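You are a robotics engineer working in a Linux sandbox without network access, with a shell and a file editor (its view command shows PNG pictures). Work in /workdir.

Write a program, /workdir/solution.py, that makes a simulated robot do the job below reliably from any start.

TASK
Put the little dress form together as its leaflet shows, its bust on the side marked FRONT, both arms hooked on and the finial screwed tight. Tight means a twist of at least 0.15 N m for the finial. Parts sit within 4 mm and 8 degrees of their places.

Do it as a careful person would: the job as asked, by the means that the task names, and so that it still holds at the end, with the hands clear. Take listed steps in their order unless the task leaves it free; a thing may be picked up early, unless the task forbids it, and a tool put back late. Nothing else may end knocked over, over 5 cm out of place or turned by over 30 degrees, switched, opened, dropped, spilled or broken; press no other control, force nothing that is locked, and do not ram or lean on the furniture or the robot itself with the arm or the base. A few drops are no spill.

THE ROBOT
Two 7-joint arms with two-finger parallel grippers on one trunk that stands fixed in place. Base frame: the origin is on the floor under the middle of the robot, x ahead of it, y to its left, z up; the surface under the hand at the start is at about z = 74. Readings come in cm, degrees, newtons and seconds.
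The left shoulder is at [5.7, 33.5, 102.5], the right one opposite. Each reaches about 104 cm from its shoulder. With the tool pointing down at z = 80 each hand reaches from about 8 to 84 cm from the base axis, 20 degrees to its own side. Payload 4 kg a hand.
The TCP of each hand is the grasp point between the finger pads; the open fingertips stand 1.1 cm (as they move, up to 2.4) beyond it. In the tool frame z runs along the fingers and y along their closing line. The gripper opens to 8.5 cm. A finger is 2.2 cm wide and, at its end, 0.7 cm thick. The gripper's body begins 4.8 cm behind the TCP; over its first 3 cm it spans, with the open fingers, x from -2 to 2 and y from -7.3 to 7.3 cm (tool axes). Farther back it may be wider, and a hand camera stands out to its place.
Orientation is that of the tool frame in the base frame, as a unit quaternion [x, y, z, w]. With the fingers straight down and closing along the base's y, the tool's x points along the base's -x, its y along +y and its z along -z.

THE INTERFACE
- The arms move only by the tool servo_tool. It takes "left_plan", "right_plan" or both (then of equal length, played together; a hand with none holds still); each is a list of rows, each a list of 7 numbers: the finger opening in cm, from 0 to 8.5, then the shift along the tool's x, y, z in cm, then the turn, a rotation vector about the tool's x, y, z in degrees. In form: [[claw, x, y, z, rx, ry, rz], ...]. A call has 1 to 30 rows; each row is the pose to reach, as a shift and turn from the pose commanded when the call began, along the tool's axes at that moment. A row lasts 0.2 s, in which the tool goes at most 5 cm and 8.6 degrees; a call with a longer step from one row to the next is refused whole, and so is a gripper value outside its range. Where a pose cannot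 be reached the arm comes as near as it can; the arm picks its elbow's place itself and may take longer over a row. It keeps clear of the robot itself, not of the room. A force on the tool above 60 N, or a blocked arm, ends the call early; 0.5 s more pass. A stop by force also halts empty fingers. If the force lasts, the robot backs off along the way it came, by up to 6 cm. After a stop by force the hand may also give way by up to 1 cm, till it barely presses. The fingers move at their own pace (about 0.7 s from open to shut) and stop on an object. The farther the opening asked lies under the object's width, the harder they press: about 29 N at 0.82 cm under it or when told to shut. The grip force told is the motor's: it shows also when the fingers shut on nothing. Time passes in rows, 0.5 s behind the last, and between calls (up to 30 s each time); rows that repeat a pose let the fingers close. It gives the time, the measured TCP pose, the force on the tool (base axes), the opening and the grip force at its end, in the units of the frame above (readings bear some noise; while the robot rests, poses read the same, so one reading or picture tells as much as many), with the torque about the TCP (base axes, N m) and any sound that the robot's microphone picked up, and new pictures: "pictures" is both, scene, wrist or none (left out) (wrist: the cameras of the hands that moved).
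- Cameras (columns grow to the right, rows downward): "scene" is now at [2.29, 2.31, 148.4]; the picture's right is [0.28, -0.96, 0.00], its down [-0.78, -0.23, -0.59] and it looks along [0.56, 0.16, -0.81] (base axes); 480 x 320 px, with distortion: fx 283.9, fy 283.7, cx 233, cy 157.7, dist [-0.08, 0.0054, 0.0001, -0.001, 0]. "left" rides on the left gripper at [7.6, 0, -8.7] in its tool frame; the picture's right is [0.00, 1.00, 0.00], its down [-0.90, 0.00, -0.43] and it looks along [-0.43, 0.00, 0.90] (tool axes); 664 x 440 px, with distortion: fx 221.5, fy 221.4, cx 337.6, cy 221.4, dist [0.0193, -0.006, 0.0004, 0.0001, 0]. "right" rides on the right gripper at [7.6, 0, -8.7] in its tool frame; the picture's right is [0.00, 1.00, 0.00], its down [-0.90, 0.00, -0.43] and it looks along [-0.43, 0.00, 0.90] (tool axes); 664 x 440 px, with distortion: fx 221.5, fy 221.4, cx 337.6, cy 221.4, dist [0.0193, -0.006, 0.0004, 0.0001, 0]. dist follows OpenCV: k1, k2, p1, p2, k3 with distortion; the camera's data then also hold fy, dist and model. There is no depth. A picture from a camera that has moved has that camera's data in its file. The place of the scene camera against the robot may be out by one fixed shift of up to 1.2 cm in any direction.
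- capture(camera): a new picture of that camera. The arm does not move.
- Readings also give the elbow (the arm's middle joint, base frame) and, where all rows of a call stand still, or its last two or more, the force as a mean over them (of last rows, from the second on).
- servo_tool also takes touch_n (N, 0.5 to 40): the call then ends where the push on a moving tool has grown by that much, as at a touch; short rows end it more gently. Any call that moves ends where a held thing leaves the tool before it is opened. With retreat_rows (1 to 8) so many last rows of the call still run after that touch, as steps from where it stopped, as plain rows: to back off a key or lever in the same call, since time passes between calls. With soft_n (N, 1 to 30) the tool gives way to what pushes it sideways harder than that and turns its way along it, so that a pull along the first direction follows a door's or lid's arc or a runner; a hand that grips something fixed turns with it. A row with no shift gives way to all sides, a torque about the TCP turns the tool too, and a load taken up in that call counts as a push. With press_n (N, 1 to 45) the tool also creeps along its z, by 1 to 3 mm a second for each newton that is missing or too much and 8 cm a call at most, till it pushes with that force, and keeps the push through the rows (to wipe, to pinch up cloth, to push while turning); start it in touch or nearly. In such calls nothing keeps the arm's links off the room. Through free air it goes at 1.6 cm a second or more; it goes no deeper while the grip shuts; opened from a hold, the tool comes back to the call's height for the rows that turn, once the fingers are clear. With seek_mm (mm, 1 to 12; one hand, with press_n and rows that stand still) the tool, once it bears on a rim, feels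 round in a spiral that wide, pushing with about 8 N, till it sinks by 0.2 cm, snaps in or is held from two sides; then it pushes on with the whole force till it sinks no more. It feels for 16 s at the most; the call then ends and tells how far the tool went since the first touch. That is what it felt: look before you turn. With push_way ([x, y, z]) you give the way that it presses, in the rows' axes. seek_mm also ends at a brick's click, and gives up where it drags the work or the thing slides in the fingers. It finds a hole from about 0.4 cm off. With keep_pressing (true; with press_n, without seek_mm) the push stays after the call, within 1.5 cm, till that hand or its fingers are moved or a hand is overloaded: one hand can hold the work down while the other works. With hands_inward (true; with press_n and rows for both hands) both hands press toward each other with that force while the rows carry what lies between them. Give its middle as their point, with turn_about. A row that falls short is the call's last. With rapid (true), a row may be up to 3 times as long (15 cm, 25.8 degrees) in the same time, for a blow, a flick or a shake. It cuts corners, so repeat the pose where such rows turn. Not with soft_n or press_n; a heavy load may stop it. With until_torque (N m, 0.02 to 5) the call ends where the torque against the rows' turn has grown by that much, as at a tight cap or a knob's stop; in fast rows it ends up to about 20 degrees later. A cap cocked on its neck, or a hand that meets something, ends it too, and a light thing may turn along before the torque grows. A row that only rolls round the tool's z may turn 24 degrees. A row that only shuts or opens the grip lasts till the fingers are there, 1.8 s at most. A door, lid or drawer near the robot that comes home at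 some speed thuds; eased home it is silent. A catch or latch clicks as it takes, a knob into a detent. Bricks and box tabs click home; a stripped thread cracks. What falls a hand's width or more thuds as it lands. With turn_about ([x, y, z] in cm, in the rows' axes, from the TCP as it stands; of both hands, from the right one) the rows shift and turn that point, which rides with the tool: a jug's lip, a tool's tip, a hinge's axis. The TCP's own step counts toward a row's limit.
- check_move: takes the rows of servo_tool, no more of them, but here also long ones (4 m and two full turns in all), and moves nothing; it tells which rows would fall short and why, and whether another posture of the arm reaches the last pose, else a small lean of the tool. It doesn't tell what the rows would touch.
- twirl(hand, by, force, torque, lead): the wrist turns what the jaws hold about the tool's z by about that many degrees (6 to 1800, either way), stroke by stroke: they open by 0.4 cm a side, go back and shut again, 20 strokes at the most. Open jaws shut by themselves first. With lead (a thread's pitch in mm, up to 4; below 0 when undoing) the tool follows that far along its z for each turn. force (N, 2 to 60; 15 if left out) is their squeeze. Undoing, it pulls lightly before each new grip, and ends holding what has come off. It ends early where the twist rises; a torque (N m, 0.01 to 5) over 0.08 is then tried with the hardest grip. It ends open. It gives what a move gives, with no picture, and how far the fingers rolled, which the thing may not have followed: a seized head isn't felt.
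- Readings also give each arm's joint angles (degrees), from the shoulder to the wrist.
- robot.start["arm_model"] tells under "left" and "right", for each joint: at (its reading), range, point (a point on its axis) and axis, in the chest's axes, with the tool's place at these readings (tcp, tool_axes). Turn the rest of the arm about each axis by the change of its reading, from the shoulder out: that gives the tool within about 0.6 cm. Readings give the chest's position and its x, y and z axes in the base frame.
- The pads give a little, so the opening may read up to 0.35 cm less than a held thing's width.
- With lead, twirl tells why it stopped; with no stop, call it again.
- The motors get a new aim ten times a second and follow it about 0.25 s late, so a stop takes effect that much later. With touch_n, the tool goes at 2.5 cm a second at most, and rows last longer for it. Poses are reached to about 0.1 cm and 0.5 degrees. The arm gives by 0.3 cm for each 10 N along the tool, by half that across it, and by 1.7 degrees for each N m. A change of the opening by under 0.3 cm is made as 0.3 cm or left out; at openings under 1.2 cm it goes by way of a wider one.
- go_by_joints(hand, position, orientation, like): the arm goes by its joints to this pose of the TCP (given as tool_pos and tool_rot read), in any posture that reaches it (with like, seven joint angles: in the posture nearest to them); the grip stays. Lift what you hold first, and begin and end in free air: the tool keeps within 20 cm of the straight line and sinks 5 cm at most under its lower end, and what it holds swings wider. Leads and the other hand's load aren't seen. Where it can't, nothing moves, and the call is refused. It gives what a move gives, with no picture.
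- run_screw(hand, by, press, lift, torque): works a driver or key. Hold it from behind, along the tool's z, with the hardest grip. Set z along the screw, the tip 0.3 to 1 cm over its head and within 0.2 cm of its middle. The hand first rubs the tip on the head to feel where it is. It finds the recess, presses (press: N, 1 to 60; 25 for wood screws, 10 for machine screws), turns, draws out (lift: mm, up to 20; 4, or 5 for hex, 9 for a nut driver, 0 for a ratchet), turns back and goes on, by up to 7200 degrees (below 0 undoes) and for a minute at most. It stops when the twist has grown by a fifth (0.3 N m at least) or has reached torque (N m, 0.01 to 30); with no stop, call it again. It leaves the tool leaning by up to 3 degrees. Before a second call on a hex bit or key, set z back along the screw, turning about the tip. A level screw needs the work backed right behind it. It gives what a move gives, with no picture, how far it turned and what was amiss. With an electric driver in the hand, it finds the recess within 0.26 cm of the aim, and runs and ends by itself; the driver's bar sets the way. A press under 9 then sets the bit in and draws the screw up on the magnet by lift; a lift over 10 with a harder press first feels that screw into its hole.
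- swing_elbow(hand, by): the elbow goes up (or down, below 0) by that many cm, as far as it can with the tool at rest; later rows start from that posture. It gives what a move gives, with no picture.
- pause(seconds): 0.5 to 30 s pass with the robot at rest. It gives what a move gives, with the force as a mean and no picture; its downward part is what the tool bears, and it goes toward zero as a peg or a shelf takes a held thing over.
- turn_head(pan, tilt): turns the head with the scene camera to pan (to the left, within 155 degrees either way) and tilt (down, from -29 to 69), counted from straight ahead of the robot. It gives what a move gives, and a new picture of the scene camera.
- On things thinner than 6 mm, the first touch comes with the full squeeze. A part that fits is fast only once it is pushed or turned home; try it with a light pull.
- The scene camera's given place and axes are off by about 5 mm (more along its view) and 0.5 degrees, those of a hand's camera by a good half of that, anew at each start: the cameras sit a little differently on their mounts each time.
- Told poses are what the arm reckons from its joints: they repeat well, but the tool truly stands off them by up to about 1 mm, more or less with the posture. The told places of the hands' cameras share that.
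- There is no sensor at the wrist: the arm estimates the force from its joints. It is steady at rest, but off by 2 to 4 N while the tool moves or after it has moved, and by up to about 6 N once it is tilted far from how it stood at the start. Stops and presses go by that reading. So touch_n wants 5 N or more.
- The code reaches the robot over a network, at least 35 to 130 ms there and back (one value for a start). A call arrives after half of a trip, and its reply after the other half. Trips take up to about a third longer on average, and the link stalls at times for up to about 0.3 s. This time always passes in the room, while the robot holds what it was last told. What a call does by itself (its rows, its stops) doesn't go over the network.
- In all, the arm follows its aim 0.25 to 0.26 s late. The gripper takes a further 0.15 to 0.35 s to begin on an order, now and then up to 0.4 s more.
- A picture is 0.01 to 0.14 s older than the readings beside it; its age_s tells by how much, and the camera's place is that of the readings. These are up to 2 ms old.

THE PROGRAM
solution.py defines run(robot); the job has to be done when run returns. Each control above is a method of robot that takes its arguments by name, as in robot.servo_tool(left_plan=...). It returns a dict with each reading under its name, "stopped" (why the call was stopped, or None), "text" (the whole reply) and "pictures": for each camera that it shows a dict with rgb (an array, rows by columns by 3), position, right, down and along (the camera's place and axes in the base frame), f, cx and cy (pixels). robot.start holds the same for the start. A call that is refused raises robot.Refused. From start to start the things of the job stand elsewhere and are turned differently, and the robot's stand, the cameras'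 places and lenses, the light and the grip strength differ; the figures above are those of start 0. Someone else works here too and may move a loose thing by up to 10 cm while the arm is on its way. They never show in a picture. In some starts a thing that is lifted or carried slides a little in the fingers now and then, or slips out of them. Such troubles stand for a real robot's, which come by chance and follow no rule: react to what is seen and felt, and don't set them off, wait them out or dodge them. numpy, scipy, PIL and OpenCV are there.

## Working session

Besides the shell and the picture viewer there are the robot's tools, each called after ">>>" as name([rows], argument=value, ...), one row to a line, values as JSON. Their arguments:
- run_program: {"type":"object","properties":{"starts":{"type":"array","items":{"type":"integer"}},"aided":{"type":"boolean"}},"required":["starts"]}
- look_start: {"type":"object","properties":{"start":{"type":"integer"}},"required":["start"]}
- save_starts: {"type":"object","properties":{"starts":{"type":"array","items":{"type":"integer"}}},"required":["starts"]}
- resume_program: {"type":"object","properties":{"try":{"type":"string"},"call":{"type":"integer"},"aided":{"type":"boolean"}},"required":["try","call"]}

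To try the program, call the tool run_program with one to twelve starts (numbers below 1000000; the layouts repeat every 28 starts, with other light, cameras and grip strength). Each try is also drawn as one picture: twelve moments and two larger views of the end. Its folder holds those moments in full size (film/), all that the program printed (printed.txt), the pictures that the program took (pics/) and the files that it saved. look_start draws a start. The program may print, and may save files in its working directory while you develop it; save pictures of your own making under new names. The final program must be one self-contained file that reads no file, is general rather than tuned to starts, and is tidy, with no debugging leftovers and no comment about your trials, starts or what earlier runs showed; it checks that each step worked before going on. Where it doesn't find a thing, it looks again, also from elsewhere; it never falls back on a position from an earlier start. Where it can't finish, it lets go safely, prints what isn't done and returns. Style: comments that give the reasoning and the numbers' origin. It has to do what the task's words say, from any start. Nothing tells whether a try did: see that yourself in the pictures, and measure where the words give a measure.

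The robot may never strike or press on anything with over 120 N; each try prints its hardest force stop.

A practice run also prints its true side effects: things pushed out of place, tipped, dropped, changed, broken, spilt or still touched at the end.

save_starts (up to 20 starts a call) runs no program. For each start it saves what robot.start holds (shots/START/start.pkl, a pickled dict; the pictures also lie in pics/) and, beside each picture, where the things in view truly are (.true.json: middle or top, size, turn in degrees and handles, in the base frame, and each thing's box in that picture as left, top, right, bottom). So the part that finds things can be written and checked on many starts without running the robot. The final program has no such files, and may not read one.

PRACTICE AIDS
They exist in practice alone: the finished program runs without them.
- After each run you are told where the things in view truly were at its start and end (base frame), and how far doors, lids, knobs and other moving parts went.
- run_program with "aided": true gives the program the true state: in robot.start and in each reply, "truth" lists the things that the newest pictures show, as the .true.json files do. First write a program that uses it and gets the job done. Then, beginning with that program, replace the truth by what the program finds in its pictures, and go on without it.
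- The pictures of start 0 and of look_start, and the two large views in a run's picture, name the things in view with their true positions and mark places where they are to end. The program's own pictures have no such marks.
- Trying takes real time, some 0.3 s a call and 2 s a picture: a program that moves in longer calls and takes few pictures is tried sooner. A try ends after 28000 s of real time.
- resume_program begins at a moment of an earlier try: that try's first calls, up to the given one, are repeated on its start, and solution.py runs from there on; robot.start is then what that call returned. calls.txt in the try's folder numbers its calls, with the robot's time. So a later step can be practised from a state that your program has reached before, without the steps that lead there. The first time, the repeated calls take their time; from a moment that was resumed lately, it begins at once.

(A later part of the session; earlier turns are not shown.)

```bash
cd /workdir; ls; wc -l src/*; cat src/22_fit.py
```

```text
dev
mk.sh
mkfinal.sh
pics
runs
shots
solution.py
src
start0
t.py
tab.py
   113 src/00_head.py
   107 src/10_solid.py
    42 src/12_hand.py
   206 src/14_kit.py
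   170 src/20_view.py
   115 src/22_fit.py
   195 src/24_survey.py
    99 src/30_chain.py
   350 src/40_rig.py
   210 src/50_eyes.py
   293 src/60_plan.py
   307 src/70_work.py
    54 src/80_main.py
  2261 total
# ---------------------------------------------------------------- fitting shapes to pictures

class Fit:
    """A solid whose pose is sought near `pose`.

    It may shift along and turn about the axes of the frame `about`, by `slack` (six standard
    deviations). `support` is then the share of its outline that was found where it belongs,
    `seen` the length of that outline in sample points.
    """

    def __init__(self, solid, pose, about, slack):
        self.solid, self.start, self.about = solid, clean(pose), clean(about)
        self.slack = np.asarray(slack, float)
        self.change = np.zeros(6)
        self.support, self.seen = 0.0, 0

    @property
    def pose(self):
        return self.about @ from_six(self.change) @ inv(self.about) @ self.start


EDGE_NOISE = 2.0    # px; far above the true scatter, since neighbouring points err together
MOUNT_SLACK = np.array([0.3, 0.3, 0.5, 0.35, 0.35, 0.35])   # how far off a hand's camera may be told
DRIFT_SLACK = np.array([0.12, 0.12, 0.12, 0.1, 0.1, 0.1])   # and how far one arm from the other


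def edge_rows(view, solid, pose, others, reach):
    """Outline points in the base frame, their misses and weights, and the miss per cm of shift."""
    found = outline(view, solid, pose, others)
    points, normal = put(pose, found[:, :3]), found[:, 3:5]
    if not len(points):
        return points, np.zeros(0), np.zeros(0), points
    miss, weight = find_edges(view, view.project(points)[0], normal, found[:, 5], reach)
    seen = put(inv(view.pose), points)
    slope = np.c_[normal, -(normal * seen[:, :2]).sum(1) / seen[:, 2]] * view.focus[0] / seen[:, 2:]
    return points, miss, weight, slope @ view.pose[:3, :3].T


def pad_rows(view, reach):
    """The same for the finger pads of the hand that took the picture. Only the rest of that hand can hide them."""
    own = copy.copy(view)
    own.hides = [(hand_at(view.opening, with_pads=False, with_camera=False), view.tool)]
    return edge_rows(own, Solid(pads(view.opening)), view.tool, (), reach)


def motion_columns(frame, points, slope):
    """The change of the misses with a shift along and a turn about the axes of `frame`."""
    slope = slope @ frame[:3, :3]
    return np.c_[slope, np.radians(np.cross(put(inv(frame), points), slope))]


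def adjust(fits, views, reaches, others=(), mounts=(), drifts=()):
    """Moves the fits, and these mounts and drifts, till the outlines lie on the pictures' edges.

    One round for each of `reaches`, the distance in px within which edges are sought. For a
    mount the open finger pads count too: they tie the camera to the hand.
    """
    cameras = [*mounts, *drifts]
    count = len(fits) + len(cameras)
    slack = np.concatenate([fit.slack for fit in fits] + [MOUNT_SLACK] * len(mounts) + [DRIFT_SLACK] * len(drifts))
    for reach in reaches:
        blocks, misses, weights, owners = [], [], [], []
        for view in views:
            own = [k for k, camera in enumerate(cameras, len(fits)) if camera is view.mount or camera is view.drift]
            for k in range(-1 if own and mounts else 0, len(fits)):
                if k < 0:
                    points, miss, weight, slope = pad_rows(view, reach)
                else:
                    rest = [(f.solid, f.pose) for f in fits if f is not fits[k]]
                    points, miss, weight, slope = edge_rows(view, fits[k].solid, fits[k].pose, [*rest, *others], reach)
                block = np.zeros((len(miss), count, 6))
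                if k >= 0:
                    block[:, k] = motion_columns(fits[k].about @ shift(*fits[k].change[:3]), points, slope)
                if own:
                    block[:, own[0]] = -motion_columns(view.pose, points, slope)
                blocks.append(block.reshape(len(miss), 6 * count))
                misses.append(miss)
                weights.append(weight)
                owners.append(np.full(len(miss), k))
        slopes, miss, weight, owner = map(np.concatenate, (blocks, misses, weights, owners))
        now = np.concatenate([fit.change for fit in fits] + cameras)
        step = np.zeros(6 * count)
        for width in np.geomspace(reach, max(0.6, 0.22 * reach), 6):      # ever harder on stray edges
            w = weight / (1 + ((miss - slopes @ step) / width) ** 2) ** 2 / EDGE_NOISE ** 2
            step = np.linalg.solve(slopes.T @ (slopes * w[:, None]) + np.diag(slack ** -2),
                                   slopes.T @ (w * miss) - now / slack ** 2)
        good = (np.abs(miss - slopes @ step) < 1.0) & (weight > 0.25)
        for k, fit in enumerate(fits):
            fit.change += step[6 * k:6 * k + 6]
            fit.seen = int((owner == k).sum())
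            fit.support = good[owner == k].sum() / (fit.seen + 3)
        for k, camera in enumerate(cameras, len(fits)):
            camera += step[6 * k:6 * k + 6]


def on_table(kind, pose, loose=1.0, solid=None):
    """A fit for a part on the table. Long parts may lie rolled, or with an end on something."""
    solid = solid or SHAPES[kind]
    middle = put(pose, solid.middle)
    spin = 12 * loose if SYMMETRY[kind] else 0.01
    if abs(pose[2, 2]) > 0.95:
        return Fit(solid, pose, shift(*middle), [loose, loose, 0.05, 0.05, 0.05, spin])
    about = shift(*middle) @ turn(z=heading(pose[:3, 2]))
    roll, pitch = {"pole": (0.5, 1.5), "arm": (3, 1.5), "finial": (0.01, 6)}.get(kind, (3, 4))
    return Fit(solid, pose, about, [loose, loose, 0.2 * loose, roll, pitch, 12 * loose])


def better_reversed(solid, pose, views, others):
    """By how much the support of a part with a front grows if it is taken to face the other way."""
    fits = [Fit(solid, pose @ turn(z=spin), pose, (0.15, 0.15, 0.1, 1, 1, 2)) for spin in (0, 180)]
    for fit in fits:
        adjust([fit], views, (4, 3, 2), others)
    return fits[1].support - fits[0].support
```

```bash
cd /workdir; cat src/24_survey.py; cat /tmp/carve.py
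```

```text
# ---------------------------------------------------------------- finding things on the table

CELL = 0.4
GRID_X, GRID_Y = np.arange(26, 100, CELL), np.arange(-76, 72, CELL)
PART_LEVELS = (0.6, 1.5, 2.2, 3.8, 5.5, 7.4)        # heights over the table at which shapes are compared
LEVELS = (0.0, *PART_LEVELS, 10, 13, 16, 20)


class Hull:
    """What the views show of the space over the table, level by level.

    A place is empty if any view sees the table's colour through it. `full` is 1 elsewhere,
    `looks[material]` tells how much a place looks like that material in the views that see it.
    """

    def __init__(self, views, table, screens=()):
        self.table = table
        x, y = np.meshgrid(GRID_X, GRID_Y, indexing="ij")
        self.places = np.stack([np.stack([x, y, np.full_like(x, table + h)], -1) for h in LEVELS])
        shape = self.places.shape[:3]
        self.full, self.count, looks = np.ones(shape), np.zeros(shape), np.zeros((4, *shape))
        for view in views:
            relative = cv2.GaussianBlur(view.rgb, (0, 0), 0.8) / view.cloth
            layers = np.dstack([resemblance(relative, m) for m in (FABRIC, WOOD, BRASS, STEEL, CLOTH)])
            layers[..., 4] = cv2.erode(cv2.GaussianBlur(layers[..., 4], (0, 0), 0.7), np.ones((2, 2)))
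            pixels, inside = view.project(self.places)
            column, row = np.round(pixels[inside]).astype(int).T
            inside[inside] = free = ~covered(view, [*view.hides, *screens], 4)[row, column]
            values = layers[row[free], column[free]]
            self.full[inside] = np.minimum(self.full[inside], 1 - values[:, 4])
            looks[:, inside] += values[:, :4].T
            self.count[inside] += 1
        self.looks = looks / np.maximum(self.count, 1)

    def near(self, solid, pose, margin):
        """The cells over which a solid lies, or comes within `margin` of."""
        mask = np.ones(self.full.shape[1:], bool)
        i, j = np.round((put(pose, solid.skin)[:, :2] - (GRID_X[0], GRID_Y[0])) / CELL).astype(int).T
        mask[i.clip(0, len(GRID_X) - 1), j.clip(0, len(GRID_Y) - 1)] = False
        return ndimage.distance_transform_edt(mask) * CELL <= margin

    def matches(self, kind, down, allowed, taken):
        """The likeliest poses of a part that rests one way up, with its middle over `allowed` cells.

        A pose scores for cells inside the shape that are full and of the right material, and
        loses for full cells just around it. Cells that are `taken` by other parts do neither.
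        """
        solid, found = SHAPES[kind], []
        rows, columns = (np.flatnonzero(allowed.any(axis)) for axis in (1, 0))
        if not len(rows):
            return []
        half = int(solid.radius / CELL) + 5
        window = np.s_[max(0, rows[0] - half):rows[-1] + half, max(0, columns[0] - half):columns[-1] + half]
        span = np.arange(-half, half + 1) * CELL
        full = (self.full * (self.count > 0) * ~taken)[(slice(None), *window)].astype(np.float32)
        rest, pairs, inner, outer = resting(kind, down), [], 0, 0
        for level, h in enumerate(PART_LEVELS, 1):
            points = put(inv(rest), np.array(list(itertools.product(span, span, [h]))))
            distance = solid.distance(points).reshape(len(span), -1)
            if distance.min() > 0:
                continue
            for material in set(solid.materials) - {DARK}:
                inside = solid.distance(points, material=material).reshape(distance.shape) <= 0.05
                if inside.any():
                    pairs.append((full[level] * (0.3 + 0.7 * self.looks[material, level][window]), inside, True))
                    inner += inside.sum()
            around = (ndimage.distance_transform_edt(distance > 0.05) * CELL - 1.0) ** 2 < 0.25
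            pairs.append((full[level], around, False))
            outer += around.sum()
        period = 360 if down != STANDING else SYMMETRY[kind] or 1
        for yaw in np.arange(0, period, 4 if kind == "pole" else 12):
            spin = cv2.getRotationMatrix2D((half, half), float(yaw), 1.0)
            score = sum(cv2.filter2D(image.astype(np.float32), -1,
                                     cv2.warpAffine(mask.astype(np.float32), spin, mask.shape), borderType=0)
                        / (inner if inside else -1.6 * outer) for image, mask, inside in pairs)
            score = np.where(allowed[window], score, -1)
            for _ in range(2):
                i, j = np.unravel_index(score.argmax(), score.shape)
                place = self.places[0][window][i, j]
                found.append((float(score[i, j]), shift(*place) @ turn(z=yaw) @ rest))
                score[max(0, i - 6):i + 7, max(0, j - 6):j + 7] = -1
        best = []
        for score, pose in sorted(found, key=lambda f: -f[0]):
            if score > 0.15 and len(best) < 6 and all(
                    np.linalg.norm(put(pose, solid.middle) - put(p, solid.middle)) > 2 or gap(pose, p)[1] > 40
                    for _, p in best):
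                best.append((score, pose))
        return best


def covered(view, things, margin):
    """The pixels that these solids cover, or come within `margin` px of."""
    mask = np.zeros(view.rgb.shape[:2], np.uint8)
    for solid, pose in things:
        for corners in solid.corners:
            seen = put(inv(view.pose) @ pose, corners)
            if (seen[:, 2] > 0.3).sum() > 2:
                flat = seen[:, :2] / np.maximum(seen[:, 2:], 0.3)
                pixels = flat * view.focus + view.centre        # the lens bends by less than the margin
                cv2.fillConvexPoly(mask, cv2.convexHull(np.round(pixels).astype(np.int32)), 1)
    return cv2.dilate(mask, np.ones((2 * margin + 1,) * 2, np.uint8)) > 0


def best_views(views, point, count):
    """The views that show a place largest and clear of the hands."""
    def remoteness(view):
        pixel, inside = view.project(point[None], border=12)
        if not inside[0] or view.cast(view.to_flat(pixel), view.hides)[0][0] < np.inf:
            return np.inf
        sight = point - view.pose[:3, 3]
        return np.linalg.norm(sight) / (0.5 + max(0, -unit(sight)[2]))
    return [view for view in sorted(views, key=remoteness)[:count] if remoteness(view) < np.inf]


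def propped(solid, pose, table):
    """Fits that are free to turn any way, from poses near a rest that have one side raised by 1.6 or 3.6 cm."""
    middle = shift(*put(pose, solid.middle))
    for head in range(0, 360, 30):
        tilt = np.degrees(np.arctan2(3.6 if head % 60 else 1.6, solid.radius))
        tipped = middle @ turn(*put(turn(z=head), (tilt, 0, 0))) @ inv(middle) @ pose
        tipped = shift(z=table - put(tipped, solid.points)[:, 2].min()) @ tipped
        yield Fit(solid, tipped, shift(*put(tipped, solid.middle)), (1, 1, 0.5, 15, 15, 15))


def search(kind, solid, hull, views, allowed, others, may_have_fallen=False):
    """The best pose of a part among the hull's matches, or None if none is borne out by its edges."""
    taken = np.zeros_like(allowed)
    for other in others:
        taken |= hull.near(*other, 0.3)
    fallen = FALLEN.get(kind, ()) if may_have_fallen or kind == "pole" else ()
    matches = [(score, pose, 0.04 * (down in fallen)) for down in (*RESTS[kind], *fallen)
               for score, pose in hull.matches(kind, down, allowed & ~taken, taken)]
    tried = []      # (what speaks for it besides its edges, fit, views)
    for score, pose, doubt in matches:
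        seeing = best_views(views, put(pose, solid.middle), 3)
        if seeing and score > 0.6 * max(match[0] for match in matches):
            fit = on_table(kind, pose, solid=solid)
            adjust([fit], seeing, (6, 4, 3, 2), others)
            tried.append((0.5 * score - doubt, fit, seeing))
    tried.sort(key=lambda entry: -entry[0] - entry[1].support)
    found = [(merit + fit.support, fit.pose) for merit, fit, _ in tried if fit.support > 0.45]
    # If no rest fits well, it may lean on something. A free fit has it easier, so more is asked of it.
    for merit, near, seeing in tried[:3] if may_have_fallen and tried and tried[0][1].support < 0.65 else ():
        for fit in propped(solid, near.pose, hull.table):
            adjust([fit], seeing, (10, 7, 5, 3, 2), others)
            support = fit.support - 0.12 - 0.15 * abs(put(fit.pose, solid.points)[:, 2].min() - hull.table)
            if support > 0.45:
                found.append((merit + support, fit.pose))
    best = max(found, key=lambda entry: entry[0], default=(0, None))[1]
    if best is not None and kind in FRONTED and best[2, 2] > 0.95 and better_reversed(solid, best, views, others) > 0:
        return best @ turn(z=180)
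    return best


class Room:
    """The table's height and bounds, and whatever stands on it that is not of the kit."""

    LEAFLET_SLOPE = np.radians(55)      # the leaflets lean back at 52 degrees to the table

    def __init__(self, hull):
        self.table = hull.table
        blocked = ndimage.median_filter(hull.full[0], (9, 1)) > 0.5
        columns = blocked[(GRID_X > 35) & (GRID_X < 72)].mean(0)
        self.left = min(GRID_Y[(columns > 0.9) & (GRID_Y > 30)], default=GRID_Y[-1])
        # The free table ends at `back`, for each y. What juts out of a leaflet's foot for less than
        # 12 cm is a part that stands close to it. A leaflet counts 2 cm wider on each side.
        back = GRID_X[-1] - CELL * np.logical_and.accumulate(blocked[::-1]).sum(0)
        self.back = ndimage.minimum_filter1d(ndimage.grey_closing(back.clip(78), 31), 11)
        self.cells = (GRID_X[:, None] > 30) & (GRID_X[:, None] < np.minimum(self.back, 94)) & (GRID_Y < self.left - 1.5)
        self.clutter = np.zeros((0, 3))

    def note_clutter(self, hull, parts):
        """Keeps what is full in the hull and is no known part, as points to stay clear of.

        No part is sought there later on, so that none of those things is taken for one.
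        """
        strange = self.cells & (GRID_X[:, None] < self.back - 0.8)
        for solid, pose in parts:
            strange &= ~hull.near(solid, pose, 1.7)
        self.cells &= ~ndimage.binary_opening((hull.full[0] > 0.6) & strange, np.ones((5, 5)))
        full = np.logical_and.accumulate(hull.full[1:] > 0.6, axis=0) & strange
        full &= ndimage.binary_opening(full[0], np.ones((3, 3)))
        rim = full & ~ndimage.binary_erosion(full, np.ones((3, 5, 5)), border_value=0)
        rim[:, ::2] = rim[:, :, ::2] = False
        points = hull.places[1:][rim]
        self.clutter = np.vstack([points, points + 0.7 * UP])

    def distance(self, points):
        """Of each point: the distance from the table, and from the wall and the leaflets."""
        x, y, z = np.moveaxis(points, -1, 0)
        slope = self.LEAFLET_SLOPE
        behind = (np.interp(y, GRID_Y, self.back) - x) * np.sin(slope) + (z - self.table) * np.cos(slope)
        return z - self.table, np.minimum(behind, self.left - y)


def against(solid,pose,other,views,others):
    skin=solid.skin; marks=np.zeros(len(skin),bool); flipped=put(turn(z=180),skin)
    for m in set(solid.materials):
        marks|=(solid.distance(skin,material=m)<0.01)&(solid.distance(flipped,material=m)>0.2)
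    pts=put(pose,skin[marks]); tot=[]
    for v in views:
        px,ins=v.project(pts); px=px[ins]; flat=v.to_flat(px)
        d,m,i=v.cast(flat,[(solid,pose),*others,*v.hides]); d2,m2,_=v.cast(flat,[(solid,other),*others])
        m2=np.where(m2<0,CLOTH,m2); k=(i==0)&(m!=m2)
        tot.append(resemblance(v.sample(v.rgb,px[k])[:,None]/v.cloth,m2[k]).sum()/marks.sum() if k.any() else 0)
    return sum(tot)
_br=globals().get('_br') or better_reversed
def better_reversed(solid,pose,views,others):
    e=_br(solid,pose,views,others); r=[]
    for spin in (0,180):
        f=Fit(solid,pose@turn(z=spin),pose,(0.3,0.3,0.1,1,1,2)); adjust([f],views,(4,3,2),others); p=f.pose@turn(z=spin)
        r.append(against(solid,p,p@turn(z=180),views,others)-against(solid,p@turn(z=180),p,views,others))
    out.append(f'| [{r[0]:.2f} {r[1]:.2f}]'); return e
```

```bash
cd /workdir; cat src/50_eyes.py; cat dev/raw.py; cat dev/front.py
```

```text
# ---------------------------------------------------------------- keeping track of the parts

TABLE = 74.0
# Where the left hand looks from, as (x, y, z, head, tilt, flip); the right hand mirrors them. The
# hand turns by half a turn on the way, which tells a camera's errors from a part's place.
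STATIONS = [(50, 20, 102, 90, 0, False), (67, 27, 100, 0, 25, True), (66, 6, 98, 0, 30, True),
            (52, 8, 96, 180, 0, False)]
SHIFTS = [(0, 0, 0), (3, -5, 2), (-9, 16, 3), (6, 12, 0)]       # of those places, from one round to the next


class Moved(Trouble):
    """Something is not where it was last seen."""


class Watch(Rig):
    """Finds the parts, and looks at them again whenever it matters."""

    astray = False      # the form has been moved, and is not found again yet
    rounds = 0          # how often the table has been looked over

    def loads(self):
        return [pair for hand in self.hands.values() for pair in hand.carried()]

    def holder(self, thing):
        return next((hand for hand in self.hands.values() if hand.load is thing), None)

    def lost(self):
        return [thing for thing in self.things.values() if thing.pose is None and not self.holder(thing)]

    def sweep(self, hand, stations):
        """Pictures from high over the table. A station gives way to the form and the other hand."""
        views, side = [], hand.chain.side
        self.grip(hand, OPEN)
        for x, y, z, head, tilt, flip in stations:
            points = self.obstacles(beside=hand)
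            poses = (placed(lean(side * head, tilt, flip), (x - back, side * (y + out), z + rise))
                     for back, out, rise in ((0, 0, 0), (0, 0, 6), (0, 8, 4), (8, 4, 6), (8, 14, 6), (16, 8, 6)))
            pose = next((p for p in poses if self.hand_clearance([p], OPEN, points)[0] > 2.9
                         and self.posture_for(hand, [p], points) is not None), None)
            try:
                if pose is not None:
                    self.go_to(hand, pose)
                    self.servo(hand, [hand.aim])
                    views.append(self.look(hand))
            except Trouble as trouble:
                print(f"A viewpoint is left out: {trouble}.")
        try:
            self.park(hand)
        except Trouble as trouble:      # the pictures are good all the same
            print(f"A hand is not drawn back: {trouble}.")
        return views

    def look_over(self):
        """Pictures of the whole table by the hands that are free, from other places than the last time."""
        offset = SHIFTS[self.rounds % len(SHIFTS)]
        self.rounds += 1
        stations = [(*np.add(station[:3], offset), *station[3:]) for station in STATIONS]
        return [view for hand in self.hands.values() if not hand.load for view in self.sweep(hand, stations)]

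    def look_round(self, thing):
        """Pictures of a part from close by and from all sides."""
        x, y, z = thing.middle
        hand = self.hands["left" if y > 0 else "right"]
        hand = self.other(hand) if hand.load else hand
        stations = [(x, y * hand.chain.side, 2 * z - TABLE + 6, head, tilt, False)
                    for head, tilt in ((-75, 25), (0, 25), (75, 15), (180, 0))]
        return self.sweep(hand, stations)

    def find(self, views, hull, may_have_fallen=False):
        """Seeks all lost parts in these views, the large ones first."""
        for thing in self.lost():
            thing.pose = search(thing.kind, thing.solid, hull, views, self.room.cells, self.known() + self.loads(),
                                may_have_fallen)

    def find_form(self, views):
        """Seeks the form, which was moved, in these views."""
        x, y, _ = self.things["foot"].middle
        cells = self.room.cells & (np.hypot(GRID_X[:, None] - x, GRID_Y - y) < 14)
        pose = search("foot", self.form(), Hull(views, TABLE, self.loads()), views, cells, self.loose() + self.loads())
        self.astray = pose is None
        if pose is not None:
            self.shift_form(pose)

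    def survey(self):
        """Maps the table, finds the parts, and calibrates both hands' cameras on them."""
        views = [self.view_of(hand, self.robot.start["pictures"][hand.name]) for hand in self.hands.values()]
        mounts = [hand.mount for hand in self.hands.values()]
        adjust([], views, (12, 8, 5, 3), mounts=mounts)
        self.room = Room(Hull(views, TABLE))
        while self.lost() and self.rounds < len(SHIFTS):
            views += self.look_over()
            hull = Hull(views, TABLE)
            self.room = Room(hull)
            self.find(views, hull, may_have_fallen=self.rounds > 1)
        found = [thing for thing in self.things.values() if thing.pose is not None]
        fits = [on_table(thing.kind, thing.pose) for thing in found]
        for fit in fits:
            fit.slack[2] = 0.2
        adjust(fits, views, (4, 3, 2, 2), mounts=mounts)
        for thing, fit in zip(found, fits):
            thing.pose = fit.pose
        self.room.note_clutter(Hull(views, TABLE), self.known())

    def find_lost(self):
        """Looks the table over again. Which way up a part lies is settled by a second, closer look."""
        with contextlib.suppress(Blocked):      # an arm that was at work would be in the way, and in the pictures
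            self.untangle()
        lost, views = self.lost(), self.look_over()
        if self.astray:
            self.find_form(views)
        screens = [(t.solid, t.pose) for t in self.things.values() if t.fitted and t.pose is not None] + self.loads()
        self.find(views, Hull(views, TABLE, screens), may_have_fallen=True)
        for thing in lost:
            if thing.pose is not None and thing.kind in ("hip", "bust", "finial"):
                views += self.look_round(thing)
                thing.pose = None
                self.find(views, Hull(views, TABLE, screens), may_have_fallen=True)

    def recheck(self, view, wanted):
        """Sees whether a part, and the loose ones around it, still lie where they lay."""
        place, gone = wanted.middle, []
        for thing in self.things.values():
            if thing.pose is None or thing.fitted or np.linalg.norm(thing.middle - place) > 25:
                continue
            fit = on_table(thing.kind, thing.pose, 0.3 if thing is wanted else 0.15)
            adjust([fit], [view], (6, 4, 2, 2) if thing is wanted else (4, 2), self.known(thing) + self.loads())
            self.note("recheck", thing, fit)
            if fit.seen > 20 and fit.support < (0.45 if thing is wanted else 0.25):
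                gone.append(thing)
            elif thing is wanted:
                thing.pose = fit.pose
        for thing in gone:
            thing.pose = None
        if gone:
            raise Moved(f"no longer seen in place: {', '.join(thing.name for thing in gone)}")

    # ------------------------------------------------------------ the form, and what a hand holds

    def form(self, *but):
        """The parts fitted so far as one solid, in the foot's frame."""
        to_foot = inv(self.things["foot"].pose)
        return Solid([(material, put(to_foot @ thing.pose, corners)) for thing in self.things.values()
                      if thing.fitted and thing not in but for material, corners in thing.solid.pieces])

    def shift_form(self, pose):
        change = pose @ inv(self.things["foot"].pose)
        for thing in self.things.values():
            if thing.fitted:
                thing.pose = clean(change @ thing.pose)

    def loose(self):
        return self.known(*[thing for thing in self.things.values() if thing.fitted])

    def in_hand(self, hand, views, others, roll=1.0):
        """A fit of the hand's load. The pads hold it across: it can slide and turn between them,
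        and roll about its own z by some `roll` degrees."""
        pose = hand.tool @ hand.held
        about = hand.tool @ shift(z=fingertip(hand.gap) - 1) @ turn(y=np.degrees(np.arctan2(*hand.held[[0, 2], 2])))
        best = Fit(hand.load.solid, pose, about, [0.25, 0.12, 0.25, 1.5, 3, roll])
        adjust([best], views, (6, 4, 3, 2), others)
        # Once the part has slid, edges of the background lie nearer than its own: so start elsewhere too.
        for far, enough in ((0.4, 0.72), (0.9, 0.5), (1.6, 0.4)):
            for x, z, pitch in np.vstack([np.eye(3), -np.eye(3)]) * far if best.support < enough else ():
                fit = Fit(hand.load.solid, pose, about, [1.5 * far, 0.12, 1.5 * far, 1.5, 15 * far, roll])
                fit.change[[0, 2, 4]] = x, z, 12 * pitch
                adjust([fit], views, (16 * far, 10 * far, 3, 2), others)
                if fit.support > best.support + 0.03:
                    best = fit
        self.note("in hand", hand.load, best)
        return best

    def check_grasp(self, hand, views):
        """Measures how the load sits in the hand. An arm is round, and rolls as the fingers shut."""
        fit = self.in_hand(hand, views, self.known(), 8.0 if hand.load.kind == "arm" and len(views) > 1 else 1.5)
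        if fit.support > 0.35:
            hand.held = inv(hand.tool) @ fit.pose
        return fit.support > 0.35

    def measure(self, views, host, hand=None):
        """Measures the form, its part `host` and a hand's load in the same views.

        The cameras' errors then hardly enter into how they stand to one another. Tells whether
        the host is seen where it belongs.
        """
        foot, others = self.things["foot"], self.loose()
        whole = Fit(self.form(), foot.pose, foot.pose, (0.6, 0.6, 0.05, 0.05, 0.05, 3))
        drifts = [view.drift for view in views[1:]]
        adjust([whole], views, (8, 5, 3), others + self.loads(), drifts=drifts)
        self.note("form", foot, whole)
        if whole.support < 0.35:
            self.find_form(views)
            raise Moved("the form is no longer where it stood")
        self.shift_form(whole.pose)
        fits = [Fit(host.solid, host.pose, host.pose, (0.1, 0.1, 0.3 if host.kind == "finial" else 0.05, 0.3, 0.3, 2))]
        if hand:
            fits.append(self.in_hand(hand, views, self.known()))
        adjust(fits, views, (5, 3, 2, 2), self.known(host), drifts=drifts)
        self.note("host", host, fits[0])
        host.pose = fits[0].pose
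        if hand:
            self.note("load", hand.load, fits[1])
            if fits[1].support < 0.3:
                raise Trouble(f"the {hand.load.name} is not seen as it should sit in the hand")
            hand.held = inv(hand.tool) @ fits[1].pose
        return fits[0].support > 0.35 or fits[0].seen < 15

    def note(self, *details):
        pass


# views of a run of the final build, from its pics folder
import sys; A=sys.argv[1:]; sys.argv=sys.argv[:1]
exec(open('dev/fake.py').read().split("better_reversed=")[0])
Watch.note=lambda *a:None
class Raw:
    def __init__(s,run):
        s.run=run; n=int(run.split('start')[1]); s.start=pickle.load(open(f'shots/{n}/start.pkl','rb'))
        s.files={}
        for f in glob.glob(f'runs/{run}/pics/*.png'):
            k,h=os.path.basename(f)[:-4].split('_')
            if h!='scene': s.files[int(k),h]=f
        s.keys=sorted(s.files); s.w=w=Fitter(FakeRobot(s.start))
        f=f'/tmp/raw_{run}.pkl'
        if os.path.exists(f):
            s.w=restore(Fitter,FakeRobot(s.start),s.start,pickle.load(open(f,'rb'))); return
        ks=[k for k in s.keys if k[0]>0][:8]
        w.look_over=lambda:(setattr(w,'rounds',9),[s.view(k[0]) for k in ks])[1]
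        w.survey(); del w.look_over; w.rounds=1; pickle.dump(state_of(w),open(f,'wb'))
    def view(s,n,gap=8.5):
        k=next(k for k in s.keys if k[0]==n); f=s.files[k]; p=json.load(open(f[:-3]+'json')); p['rgb']=cv2.imread(f)[:,:,::-1].copy()
        h=s.w.hands[k[1]]; v=View(p,h.mount); v.tool=v.told@inv(h.camera); v.opening=gap; v.hides=[(hand_at(gap,with_camera=False),v.tool)]; v.n=n
        return v
    def views(s,a,b): return [s.view(k[0]) for k in s.keys if a<=k[0]<=b]
    def fit(s,*names):
        w=s.w
        for n in names:
            t=w.things[n]; host,off=SEATS[t.kind]; t.pose=w.things[host].pose@off; t.fitted=True
def draw(views,solid,pose,others=(),path='pics/see.png',cols=4):
    ims=[]
    for v in views:
        f=outline(v,solid,pose,others)
        if not len(f): continue
        px=v.project(put(pose,f[:,:3]))[0]; m,wt=find_edges(v,px,f[:,3:5],f[:,5],2)
        ims.append(label(overlay(v.rgb,[(px,px+m[:,None]*f[:,3:5],wt)],size=(380,380),pad=25),getattr(v,'n','')))
    montage(ims,cols,path)
# margins of the front test at each stage (negative = true way round wins)
exec(open('dev/raw.py').read())
def right_way(pose,v):
    t=v['truth']['bust'][0]; d=(heading(pose[:3,0])-(t['yaw']-90)+180)%360-180
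    return (pose if abs(d)<90 else pose@turn(z=180)), abs(d)>90
for d in sorted(x for g in A[0].split(',') for x in glob.glob('runs/'+g)):
    f=f'/tmp/front_{d[5:]}.pkl'
    if not os.path.exists(f):
        L=pickle.load(open(d+'/log.pkl','rb')); k0=min(L['states']); S=L['states'][k0]; V=L['views']; cases=[]
        mounts={n:h['mount'] for n,h in S['hands'].items()}
        sv=[dict(v,mount=mounts[v['hand']]) for v in V if v['call']<=k0]
        known=lambda K:[(n.split()[0],p) for n,p in K.items() if p is not None and n!='bust']
        tv=next(v for v in sv if 'bust' in v['truth'])
        cases.append(('survey',*right_way(S['things']['bust'][0],tv),sv,known({n:t[0] for n,t in S['things'].items()})))
        fits=[x for x in L['fits'] if x['name']=='bust']
        ih=[x for x in fits if x['what']=='in hand']
        if ih:
            first=ih[0]; rc=[x for x in fits if x['what']=='recheck' and x['view']<first['view']][-1]
            for nm,x,n in (('close',rc,1),('held',first,1),*[('form',x,2) for x in fits if x['what']=='load'][:1]):
                vs=V[x['view']-n+1:x['view']+1]; cases.append((nm,*right_way(x['pose'],vs[-1]),vs,known(vs[-1]['known'])))
        pickle.dump(cases,open(f,'wb'))
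    out=[]
    for nm,pose,wrong,vs,kn in pickle.load(open(f,'rb')):
        for v in vs: v['pic']['rgb']=cv2.imdecode(np.frombuffer(v['pic']['rgb'],np.uint8),1)
        vs=[as_view(v) for v in vs]; kn=[(SHAPES[k],p) for k,p in kn]
        if len(A)>1: exec(open(A[1]).read())
        out.append(f"{nm} {better_reversed(SHAPES['bust'],pose,vs,kn):.3f}{'*' if wrong else ''}")
    print(d[5:],*out,flush=True)
```

```bash
cd /workdir; cat src/70_work.py src/80_main.py
```

```text
# ---------------------------------------------------------------- handling the parts

TOUCH = 7.0         # N; the force reading wanders by up to 4 N on the move
ENTRY = 0.7         # a part is lined up this far over its entry
TIGHT = 0.15        # N m, from the task
PRESS = 0.65        # aiming this much too low presses with some 6.5 N, so that the foot does not turn along


def proves_tight(twists):
    """A measured twist scatters by 0.02 N m, and now and then by 0.1: so one near the mark needs a second."""
    return max(twists) > TIGHT + 0.1 or sum(twist > TIGHT + 0.02 for twist in twists) > 1


class Fitter(Planner):
    """Takes the parts and puts them on the form."""

    tight = False

    def close_on(self, hand, grasp):
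        """Shuts the fingers, and tells whether they stopped at the part's width."""
        self.grip(hand, 0.0)
        return abs(hand.gap - grasp.width + 0.1) < grasp.play

    def take_charge(self, hand, thing, held, final):
        hand.load, hand.held, hand.width, hand.final, thing.pose = thing, held, hand.gap, final, None

    def let_go(self, hand, spare=NARROW):
        """Opens the fingers. Gives the part and the pose in which it was left."""
        thing, pose, hand.load = hand.load, hand.tool @ hand.held, None
        self.grip(hand, hand.width + spare)
        return thing, pose

    def pick(self, thing, hand, grasp):
        before = thing.pose
        self.grip(hand, OPEN)
        self.go_to(hand, *self.table_way(thing.solid, thing.pose, grasp))
        self.servo(hand, [hand.aim])
        self.recheck(self.look(hand), thing)
        if np.linalg.norm(thing.middle - put(before, thing.solid.middle)) > 0.6:
            raise Moved(f"the {thing.name} has shifted")
        over, at = self.table_way(thing.solid, thing.pose, grasp)
        opening = grasp.width + self.spare(thing, (over, at), grasp.width)
        self.grip(hand, opening)
        self.move_free(hand, self.true_aim(hand, over))
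        up = hand.aim
        stopped = self.move(hand, shift(z=at[2, 3] - hand.tool[2, 3]) @ up, 0.4, touch_n=TOUCH)
        if (stopped and hand.tool[2, 3] > at[2, 3] + 0.3) or not self.close_on(hand, grasp):
            found = "met something on the way down" if stopped else f"shut to {hand.gap:.1f} cm"
            on_edge = thing.kind == "pole" and abs(hand.gap - np.sqrt(2)) < 0.2      # its shaft's diagonal
            thing.pose = thing.pose @ turn(z=45) if on_edge else None
            self.dead_ends.append((hand, over))
            self.grip(hand, opening)
            self.move_free(hand, up)
            raise Moved(f"the fingers {found} at the {thing.name}")
        self.take_charge(hand, thing, inv(at) @ thing.pose, grasp.final)
        self.move_free(hand, up, 1.0)
        self.check_grasp(hand, [self.look(hand)])

    def put_down(self, hand, pose):
        thing = hand.load
        over, at = self.table_way(thing.solid, pose, hand.grasp)
        self.go_to(hand, over, at)
        up = hand.aim
        if not self.move(hand, shift(z=0.6) @ at, 0.5, touch_n=TOUCH):
            self.move(hand, shift(z=-0.15) @ at, 0.1, touch_n=TOUCH)
        _, left = self.let_go(hand, self.spare(thing, (over, at), hand.width))
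        thing.pose = placed(pose, (*left[:2, 3], pose[2, 3]))
        self.move_free(hand, up, 1.0)
        self.grip(hand, OPEN)
        self.recheck(self.look(hand), thing)

    def set_aside(self, hand):
        """Puts the load down wherever there is room for it."""
        best = self.choose_spot(hand, hand.load, hand.grasp)
        if best is None:
            raise Trouble(f"no place is found for the {hand.load.name}")
        self.put_down(hand, best[1])

    def hand_over(self, giver, pose, grasp):
        thing, taker = giver.load, self.other(giver)
        self.go_to(giver, pose, pose @ shift(z=-BACK_OFF))
        self.grip(taker, OPEN)
        at = giver.tool @ giver.held @ grasp.tool
        self.go_to(taker, at @ shift(z=-BACK_OFF), at, fellow=giver.joints)
        self.servo(taker, [taker.aim])
        if not self.check_grasp(giver, [self.look(giver), self.look(taker)]):
            raise Trouble(f"the {thing.name} is not seen as it should sit in the hand")
        self.take_hold(taker, thing, grasp, giver.tool @ giver.held @ grasp.tool)
        _, part = self.let_go(giver)
        self.take_charge(taker, thing, inv(taker.tool) @ part, grasp.final)
        self.move_free(giver, giver.aim @ shift(z=-BACK_OFF), 1.0)
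        self.grip(giver, OPEN)
        self.check_grasp(taker, [self.look(taker), self.look(giver)])
        self.park(giver)

    # ------------------------------------------------------------ at the form

    def watch(self, worker, way, joint, *groups):
        """Brings the free hand's camera to where it sees the form, and these groups of points at a joint."""
        watcher = self.other(worker)
        groups = (*groups, skins((t.solid, t.pose) for t in self.things.values() if t.fitted))
        pose = self.viewpoint(watcher, way, [group[::len(group) // 60 + 1] for group in groups], joint)
        if pose is None:
            raise Trouble("the free hand finds no place to watch from")
        self.grip(watcher, OPEN)
        self.go_to(watcher, pose, fellow=worker.joints)
        self.servo(watcher, [watcher.aim])

    def attend(self, hand, seat):
        """Brings the part over its seat, and the other hand's camera to the side of it."""
        thing = hand.load
        way = self.form_way(thing, seat, inv(hand.held))
        self.go_to(hand, *way)
        joint = (seat.host.pose @ seat.offset)[:3, 3]
        if thing.kind not in ("pole", "arm"):       # all others first meet the pole's top
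            joint = joint + way_in(thing.kind) * UP
        host = put(seat.host.pose, seat.host.solid.skin)
        entry = host[np.argsort(np.linalg.norm(host - joint, axis=1))[:120]]
        self.watch(hand, way, joint, skins(hand.carried()), entry)

    def line_up(self, hand, seat):
        """Steers the part to stand just over its entry. Gives the way from there to the seat."""
        thing, watcher, planned = hand.load, self.other(hand), hand.held
        for attempt in range(5):
            views = [self.look(hand), self.look(watcher)]
            self.measure(views, seat.host, hand)
            place, part = seat.host.pose @ seat.offset, hand.tool @ hand.held
            if thing.kind in FRONTED and not attempt and better_reversed(thing.solid, part, views, self.known()) > 0.02:
                hand.held = hand.held @ turn(z=180)
                raise Moved(f"the {thing.name} faces the other way")
            slid, turned_by = gap(planned, hand.held)
            if slid > 0.6 or turned_by > 6:
                raise Moved(f"the {thing.name} has shifted in the fingers")
            goal = place @ shift(z=way_in(thing.kind) + ENTRY)
            tip = (0, 0, -PEG if thing.kind == "arm" else 0)
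            miss = put(goal, tip) - put(part, tip)
            self.note("miss", thing, miss, gap(part, goal))
            # The arm itself lands within about half a millimetre, so the demand eases as it tries.
            if np.linalg.norm(miss[:2]) < 0.05 + 0.025 * attempt and abs(miss[2]) < 0.3 and gap(part, goal)[1] < 1:
                return place[:3, 3] - part[:3, 3]
            if np.linalg.norm(miss) > ABOVE + 1.5:
                break
            self.move_free(hand, self.true_aim(hand, goal @ inv(hand.held)), 0.5)
        raise Moved(f"the {thing.name} does not come into line with the form")

    def press_home(self, hand, way):
        """Feels its way down, slowly at the entry and at the seat. Gives the height still left."""
        start, top, depth = hand.aim, hand.tool[2, 3], -way[2]
        stages = [(2.2, 0.1), (depth - 0.5, 0.5)] if depth > 3.5 else []
        for down, step in stages + [(depth + 0.4, 0.1)]:
            if self.move(hand, shift(*(way * down / depth)) @ start, step, touch_n=2 * TOUCH):
                break
        left = hand.tool[2, 3] - (top - depth)
        if left < 0.25:
            self.move(hand, shift(z=-0.6) @ hand.aim, 0.05, touch_n=12)
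        return left

    def start_thread(self, hand, way):
        """Sets the finial on its stud and gives it a first turn. Gives its height over the thread's start."""
        pole = self.things["pole"]
        # The arm yields by 0.75 mm a newton, so aiming 3 mm too low presses with 4 N.
        self.move(hand, shift(*(way + (THREAD - 0.3) * UP)) @ hand.aim, 0.1, touch_n=2 * TOUCH)
        axis = shift(*(hand.tool @ hand.held)[:3, 3])
        self.stroke(hand, axis, inv(axis) @ hand.aim, 0, -STROKE / 2)
        self.measure([self.look(hand), self.look(self.other(hand))], pole, hand)
        return (inv(pole.pose @ SEATS["finial"][1]) @ hand.tool @ hand.held)[2, 3] - THREAD

    def insert(self, hand, seat):
        thing, watcher = hand.load, self.other(hand)
        lower, over = (self.start_thread, THREAD) if thing.kind == "finial" else (self.press_home, 0.0)
        # A section that binds on the square shaft would lift the pole if drawn back. Let go, it slides home.
        near_enough = 0.12 if over else max(0.25, way_in(thing.kind) - (POLE_TOP - SHAFT) - 0.5)
        self.attend(hand, seat)
        for _ in range(3):
            way, start = self.line_up(hand, seat), hand.aim
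            try:
                left = lower(hand, way)
            except Slipped as trouble:      # once on the pole it may well have slid home: that is seen below
                print(f"On the form {trouble}.")
                self.grip(hand, hand.width + 1.2)
                break
            self.note("lowered", thing, left, hand.force)
            if left < near_enough:
                self.let_go(hand)
                break
            self.move_free(hand, placed(hand.aim, start[:3, 3]), 0.5)
            self.move_free(hand, start)
        else:
            self.move_free(hand, shift(z=ABOVE) @ start)
            raise Trouble(f"the {thing.name} sticks {left:.1f} cm over its place")
        # The pole is the same on all four sides, so its frame is made to follow the foot's.
        offset = SEATS["pole"][1] if thing.kind == "pole" else seat.offset
        thing.pose, thing.fitted = seat.host.pose @ offset @ shift(z=over), True
        self.move_free(hand, hand.aim @ shift(z=-BACK_OFF), 1.0)
        self.grip(hand, OPEN)
        if not self.measure([self.look(hand), self.look(watcher)], thing):
            thing.pose, thing.fitted = None, False
            raise Moved(f"the {thing.name} is not seen on the form")
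        self.park(watcher)      # it came last, so it leaves first: else the arms may shut each other in

    # ------------------------------------------------------------ screwing the finial down

    def stroke(self, hand, axis, tool, first, last):
        """Swings the tool round the z of `axis`. Twirl would need an upright hand, which is out of reach."""
        spins = np.linspace(first, last, int(abs(last - first) / 8.4) + 2)[1:]
        self.servo(hand, [axis @ turn(z=spin) @ tool for spin in spins])

    def take_hold(self, hand, thing, grasp, at):
        """Moves in along the fingers to the pose `at`, and shuts them on a part of the form."""
        self.grip(hand, grasp.width + SPARE)
        self.move_free(hand, self.true_aim(hand, at @ shift(z=-BACK_OFF + 1.5)))
        if self.move(hand, self.true_aim(hand, at), 0.4, touch_n=TOUCH) or not self.close_on(hand, grasp):
            self.draw_back(hand, grasp.width + SPARE, at)
            raise Trouble(f"the {hand.name} hand did not get hold of the {thing.name}")

    def draw_back(self, hand, opening, at=None):
        self.grip(hand, opening)
        self.move_free(hand, (hand.aim if at is None else at) @ shift(z=-BACK_OFF), 1.0)
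        self.grip(hand, OPEN)

    def screw_gap(self):
        """How far the finial is known to stand over its seat."""
        return (inv(self.things["pole"].pose @ SEATS["finial"][1]) @ self.things["finial"].pose)[2, 3]

    def run_down(self, hand, grasp, seat):
        """Turns the gripped finial stroke by stroke. Gives the twists that the strokes ended against."""
        height, twists = max(0.0, self.screw_gap()), [0.0]
        axis = placed(seat.host.pose @ seat.offset, self.things["finial"].pose[:3, 3] - height * UP)
        tool = turn(z=-STROKE / 2) @ shift(z=-height) @ inv(axis) @ hand.aim
        # A stroke ends slowly: a fast arm swings past its aim, and coming back it takes the twist off.
        spins = np.r_[np.linspace(STROKE / 2, 4 - STROKE / 2, 13), np.linspace(3.2, 0, 5) - STROKE / 2]
        sink = PITCH * STROKE / 360
        for _ in range(int(height / sink) + 12):
            height = max(0.0, height - sink)
            self.servo(hand, [axis @ turn(z=spin) @ shift(z=height - PRESS) @ tool for spin in (spins[0], *spins)])
            # The torque reads up to 0.3 N m off after a move, but its drop as the fingers open is true.
            loaded = hand.torque[2]
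            self.grip(hand, grasp.width + 1.0)
            twists.append(loaded - hand.torque[2])
            self.note("twist", self.things["finial"], twists[-1], height)
            if proves_tight(twists):
                break
            self.stroke(hand, axis, shift(z=height) @ tool, -STROKE / 2, STROKE / 2)
            if not self.close_on(hand, grasp):
                break
        self.things["finial"].pose = axis @ shift(z=height)
        return twists

    def tighten(self):
        """Screws the finial down, and checks both its twist and that it has come onto the cap."""
        finial = self.things["finial"]
        hand, grasp, seat = self.choose_turner()

        def first_grip():
            return placed(seat.host.pose @ seat.offset, finial.pose[:3, 3]) @ turn(z=STROKE / 2) @ grasp.tool

        way = [first_grip() @ shift(z=-BACK_OFF), first_grip(), *self.form_way(finial, seat, grasp.tool)[3:]]
        self.go_to(hand, *way)
        self.watch(hand, way, finial.pose[:3, 3], put(finial.pose, finial.solid.skin))
        self.check_finial()
        self.take_hold(hand, finial, grasp, first_grip())
        try:
            twists = self.run_down(hand, grasp, seat)
        finally:
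            self.draw_back(hand, grasp.width + 1.2)
        self.check_finial()
        self.tight = proves_tight(twists) and self.screw_gap() < 0.15
        if not self.tight:
            raise Trouble(f"the finial stands {self.screw_gap():.2f} cm over the cap and took {max(twists):.2f} N m")

    def check_finial(self):
        finial = self.things["finial"]
        if not self.measure([self.look(hand) for hand in self.hands.values()], finial):
            finial.pose, finial.fitted = None, False
            raise Moved("the finial is not seen on the form")

    # ------------------------------------------------------------ step by step

    def done(self, thing):
        return thing.fitted and (self.tight or thing.kind != "finial")

    def advance(self, thing):
        """Takes a part one step further from wherever it is."""
        if self.lost() or self.astray:
            self.find_lost()
            if thing in self.lost():
                raise Trouble(f"the {thing.name} is not found")
            if self.astray or self.things["foot"] in self.lost():
                raise Trouble("the foot is not found")
        hand = self.holder(thing)
        if thing.fitted:
            self.tighten()
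            return
        if hand is None:
            self.pick(thing, *self.choose_pick(thing))
            return
        grasp = hand.grasp
        if best := hand.final and self.choose_seat(hand, thing, grasp.tool, grasp.width):
            self.insert(hand, best[1])
        elif best := thing.kind == "arm" and self.choose_hand_over(hand, thing, grasp, self.seating_costs(thing)):
            self.hand_over(hand, *best[1])
        elif best := self.choose_spot(hand, thing, grasp, self.seating_costs(thing)):
            self.put_down(hand, best[1])
        else:
            raise Trouble(f"no way is found to go on with the {thing.name}")


# ---------------------------------------------------------------- the job

PATIENCE = 20       # steps for one part; it needs two to four if nothing goes wrong


def fit_part(fitter, thing):
    """Works at a part till it is in its place. After any trouble the next step is planned afresh."""
    failures, blocked = 0, False    # the failures count in a row, with the part in the hand
    for step in range(PATIENCE):
        if step % 5 == 0:           # by now things stand otherwise, so what failed may work
            fitter.dead_ends.clear()
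        try:
            if blocked:
                blocked = False
                fitter.untangle()
            if failures == 3:       # it may sit otherwise than is thought: on the table it is seen afresh
                failures = 0
                fitter.set_aside(fitter.holder(thing))
            else:
                fitter.advance(thing)
        except Trouble as trouble:
            print(f"Trouble: {trouble}.")
            failures, blocked = failures + 1, isinstance(trouble, Blocked)
        if not fitter.holder(thing):
            failures = 0
        if fitter.done(thing):
            return True
    return False


def clear_hands(fitter):
    """Puts down what is still held, and draws both hands back."""
    for _ in range(3):
        fitter.dead_ends.clear()
        try:
            for hand in fitter.hands.values():
                if hand.load:
                    fitter.untangle()
                    fitter.set_aside(hand)
            fitter.untangle()
            return
        except Trouble as trouble:
            print(f"Trouble in clearing the hands: {trouble}.")


def run(robot):
    fitter = Fitter(robot)
    try:
        fitter.survey()
    except Trouble as trouble:      # the parts that are still missing are sought again below
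        print(f"Trouble: {trouble}.")
    left = list(itertools.dropwhile(lambda name: fit_part(fitter, fitter.things[name]), ORDER))
    clear_hands(fitter)
    print(f"Not done: {', '.join(left)}." if left else "The dress form is together, and its finial is tight.")
```

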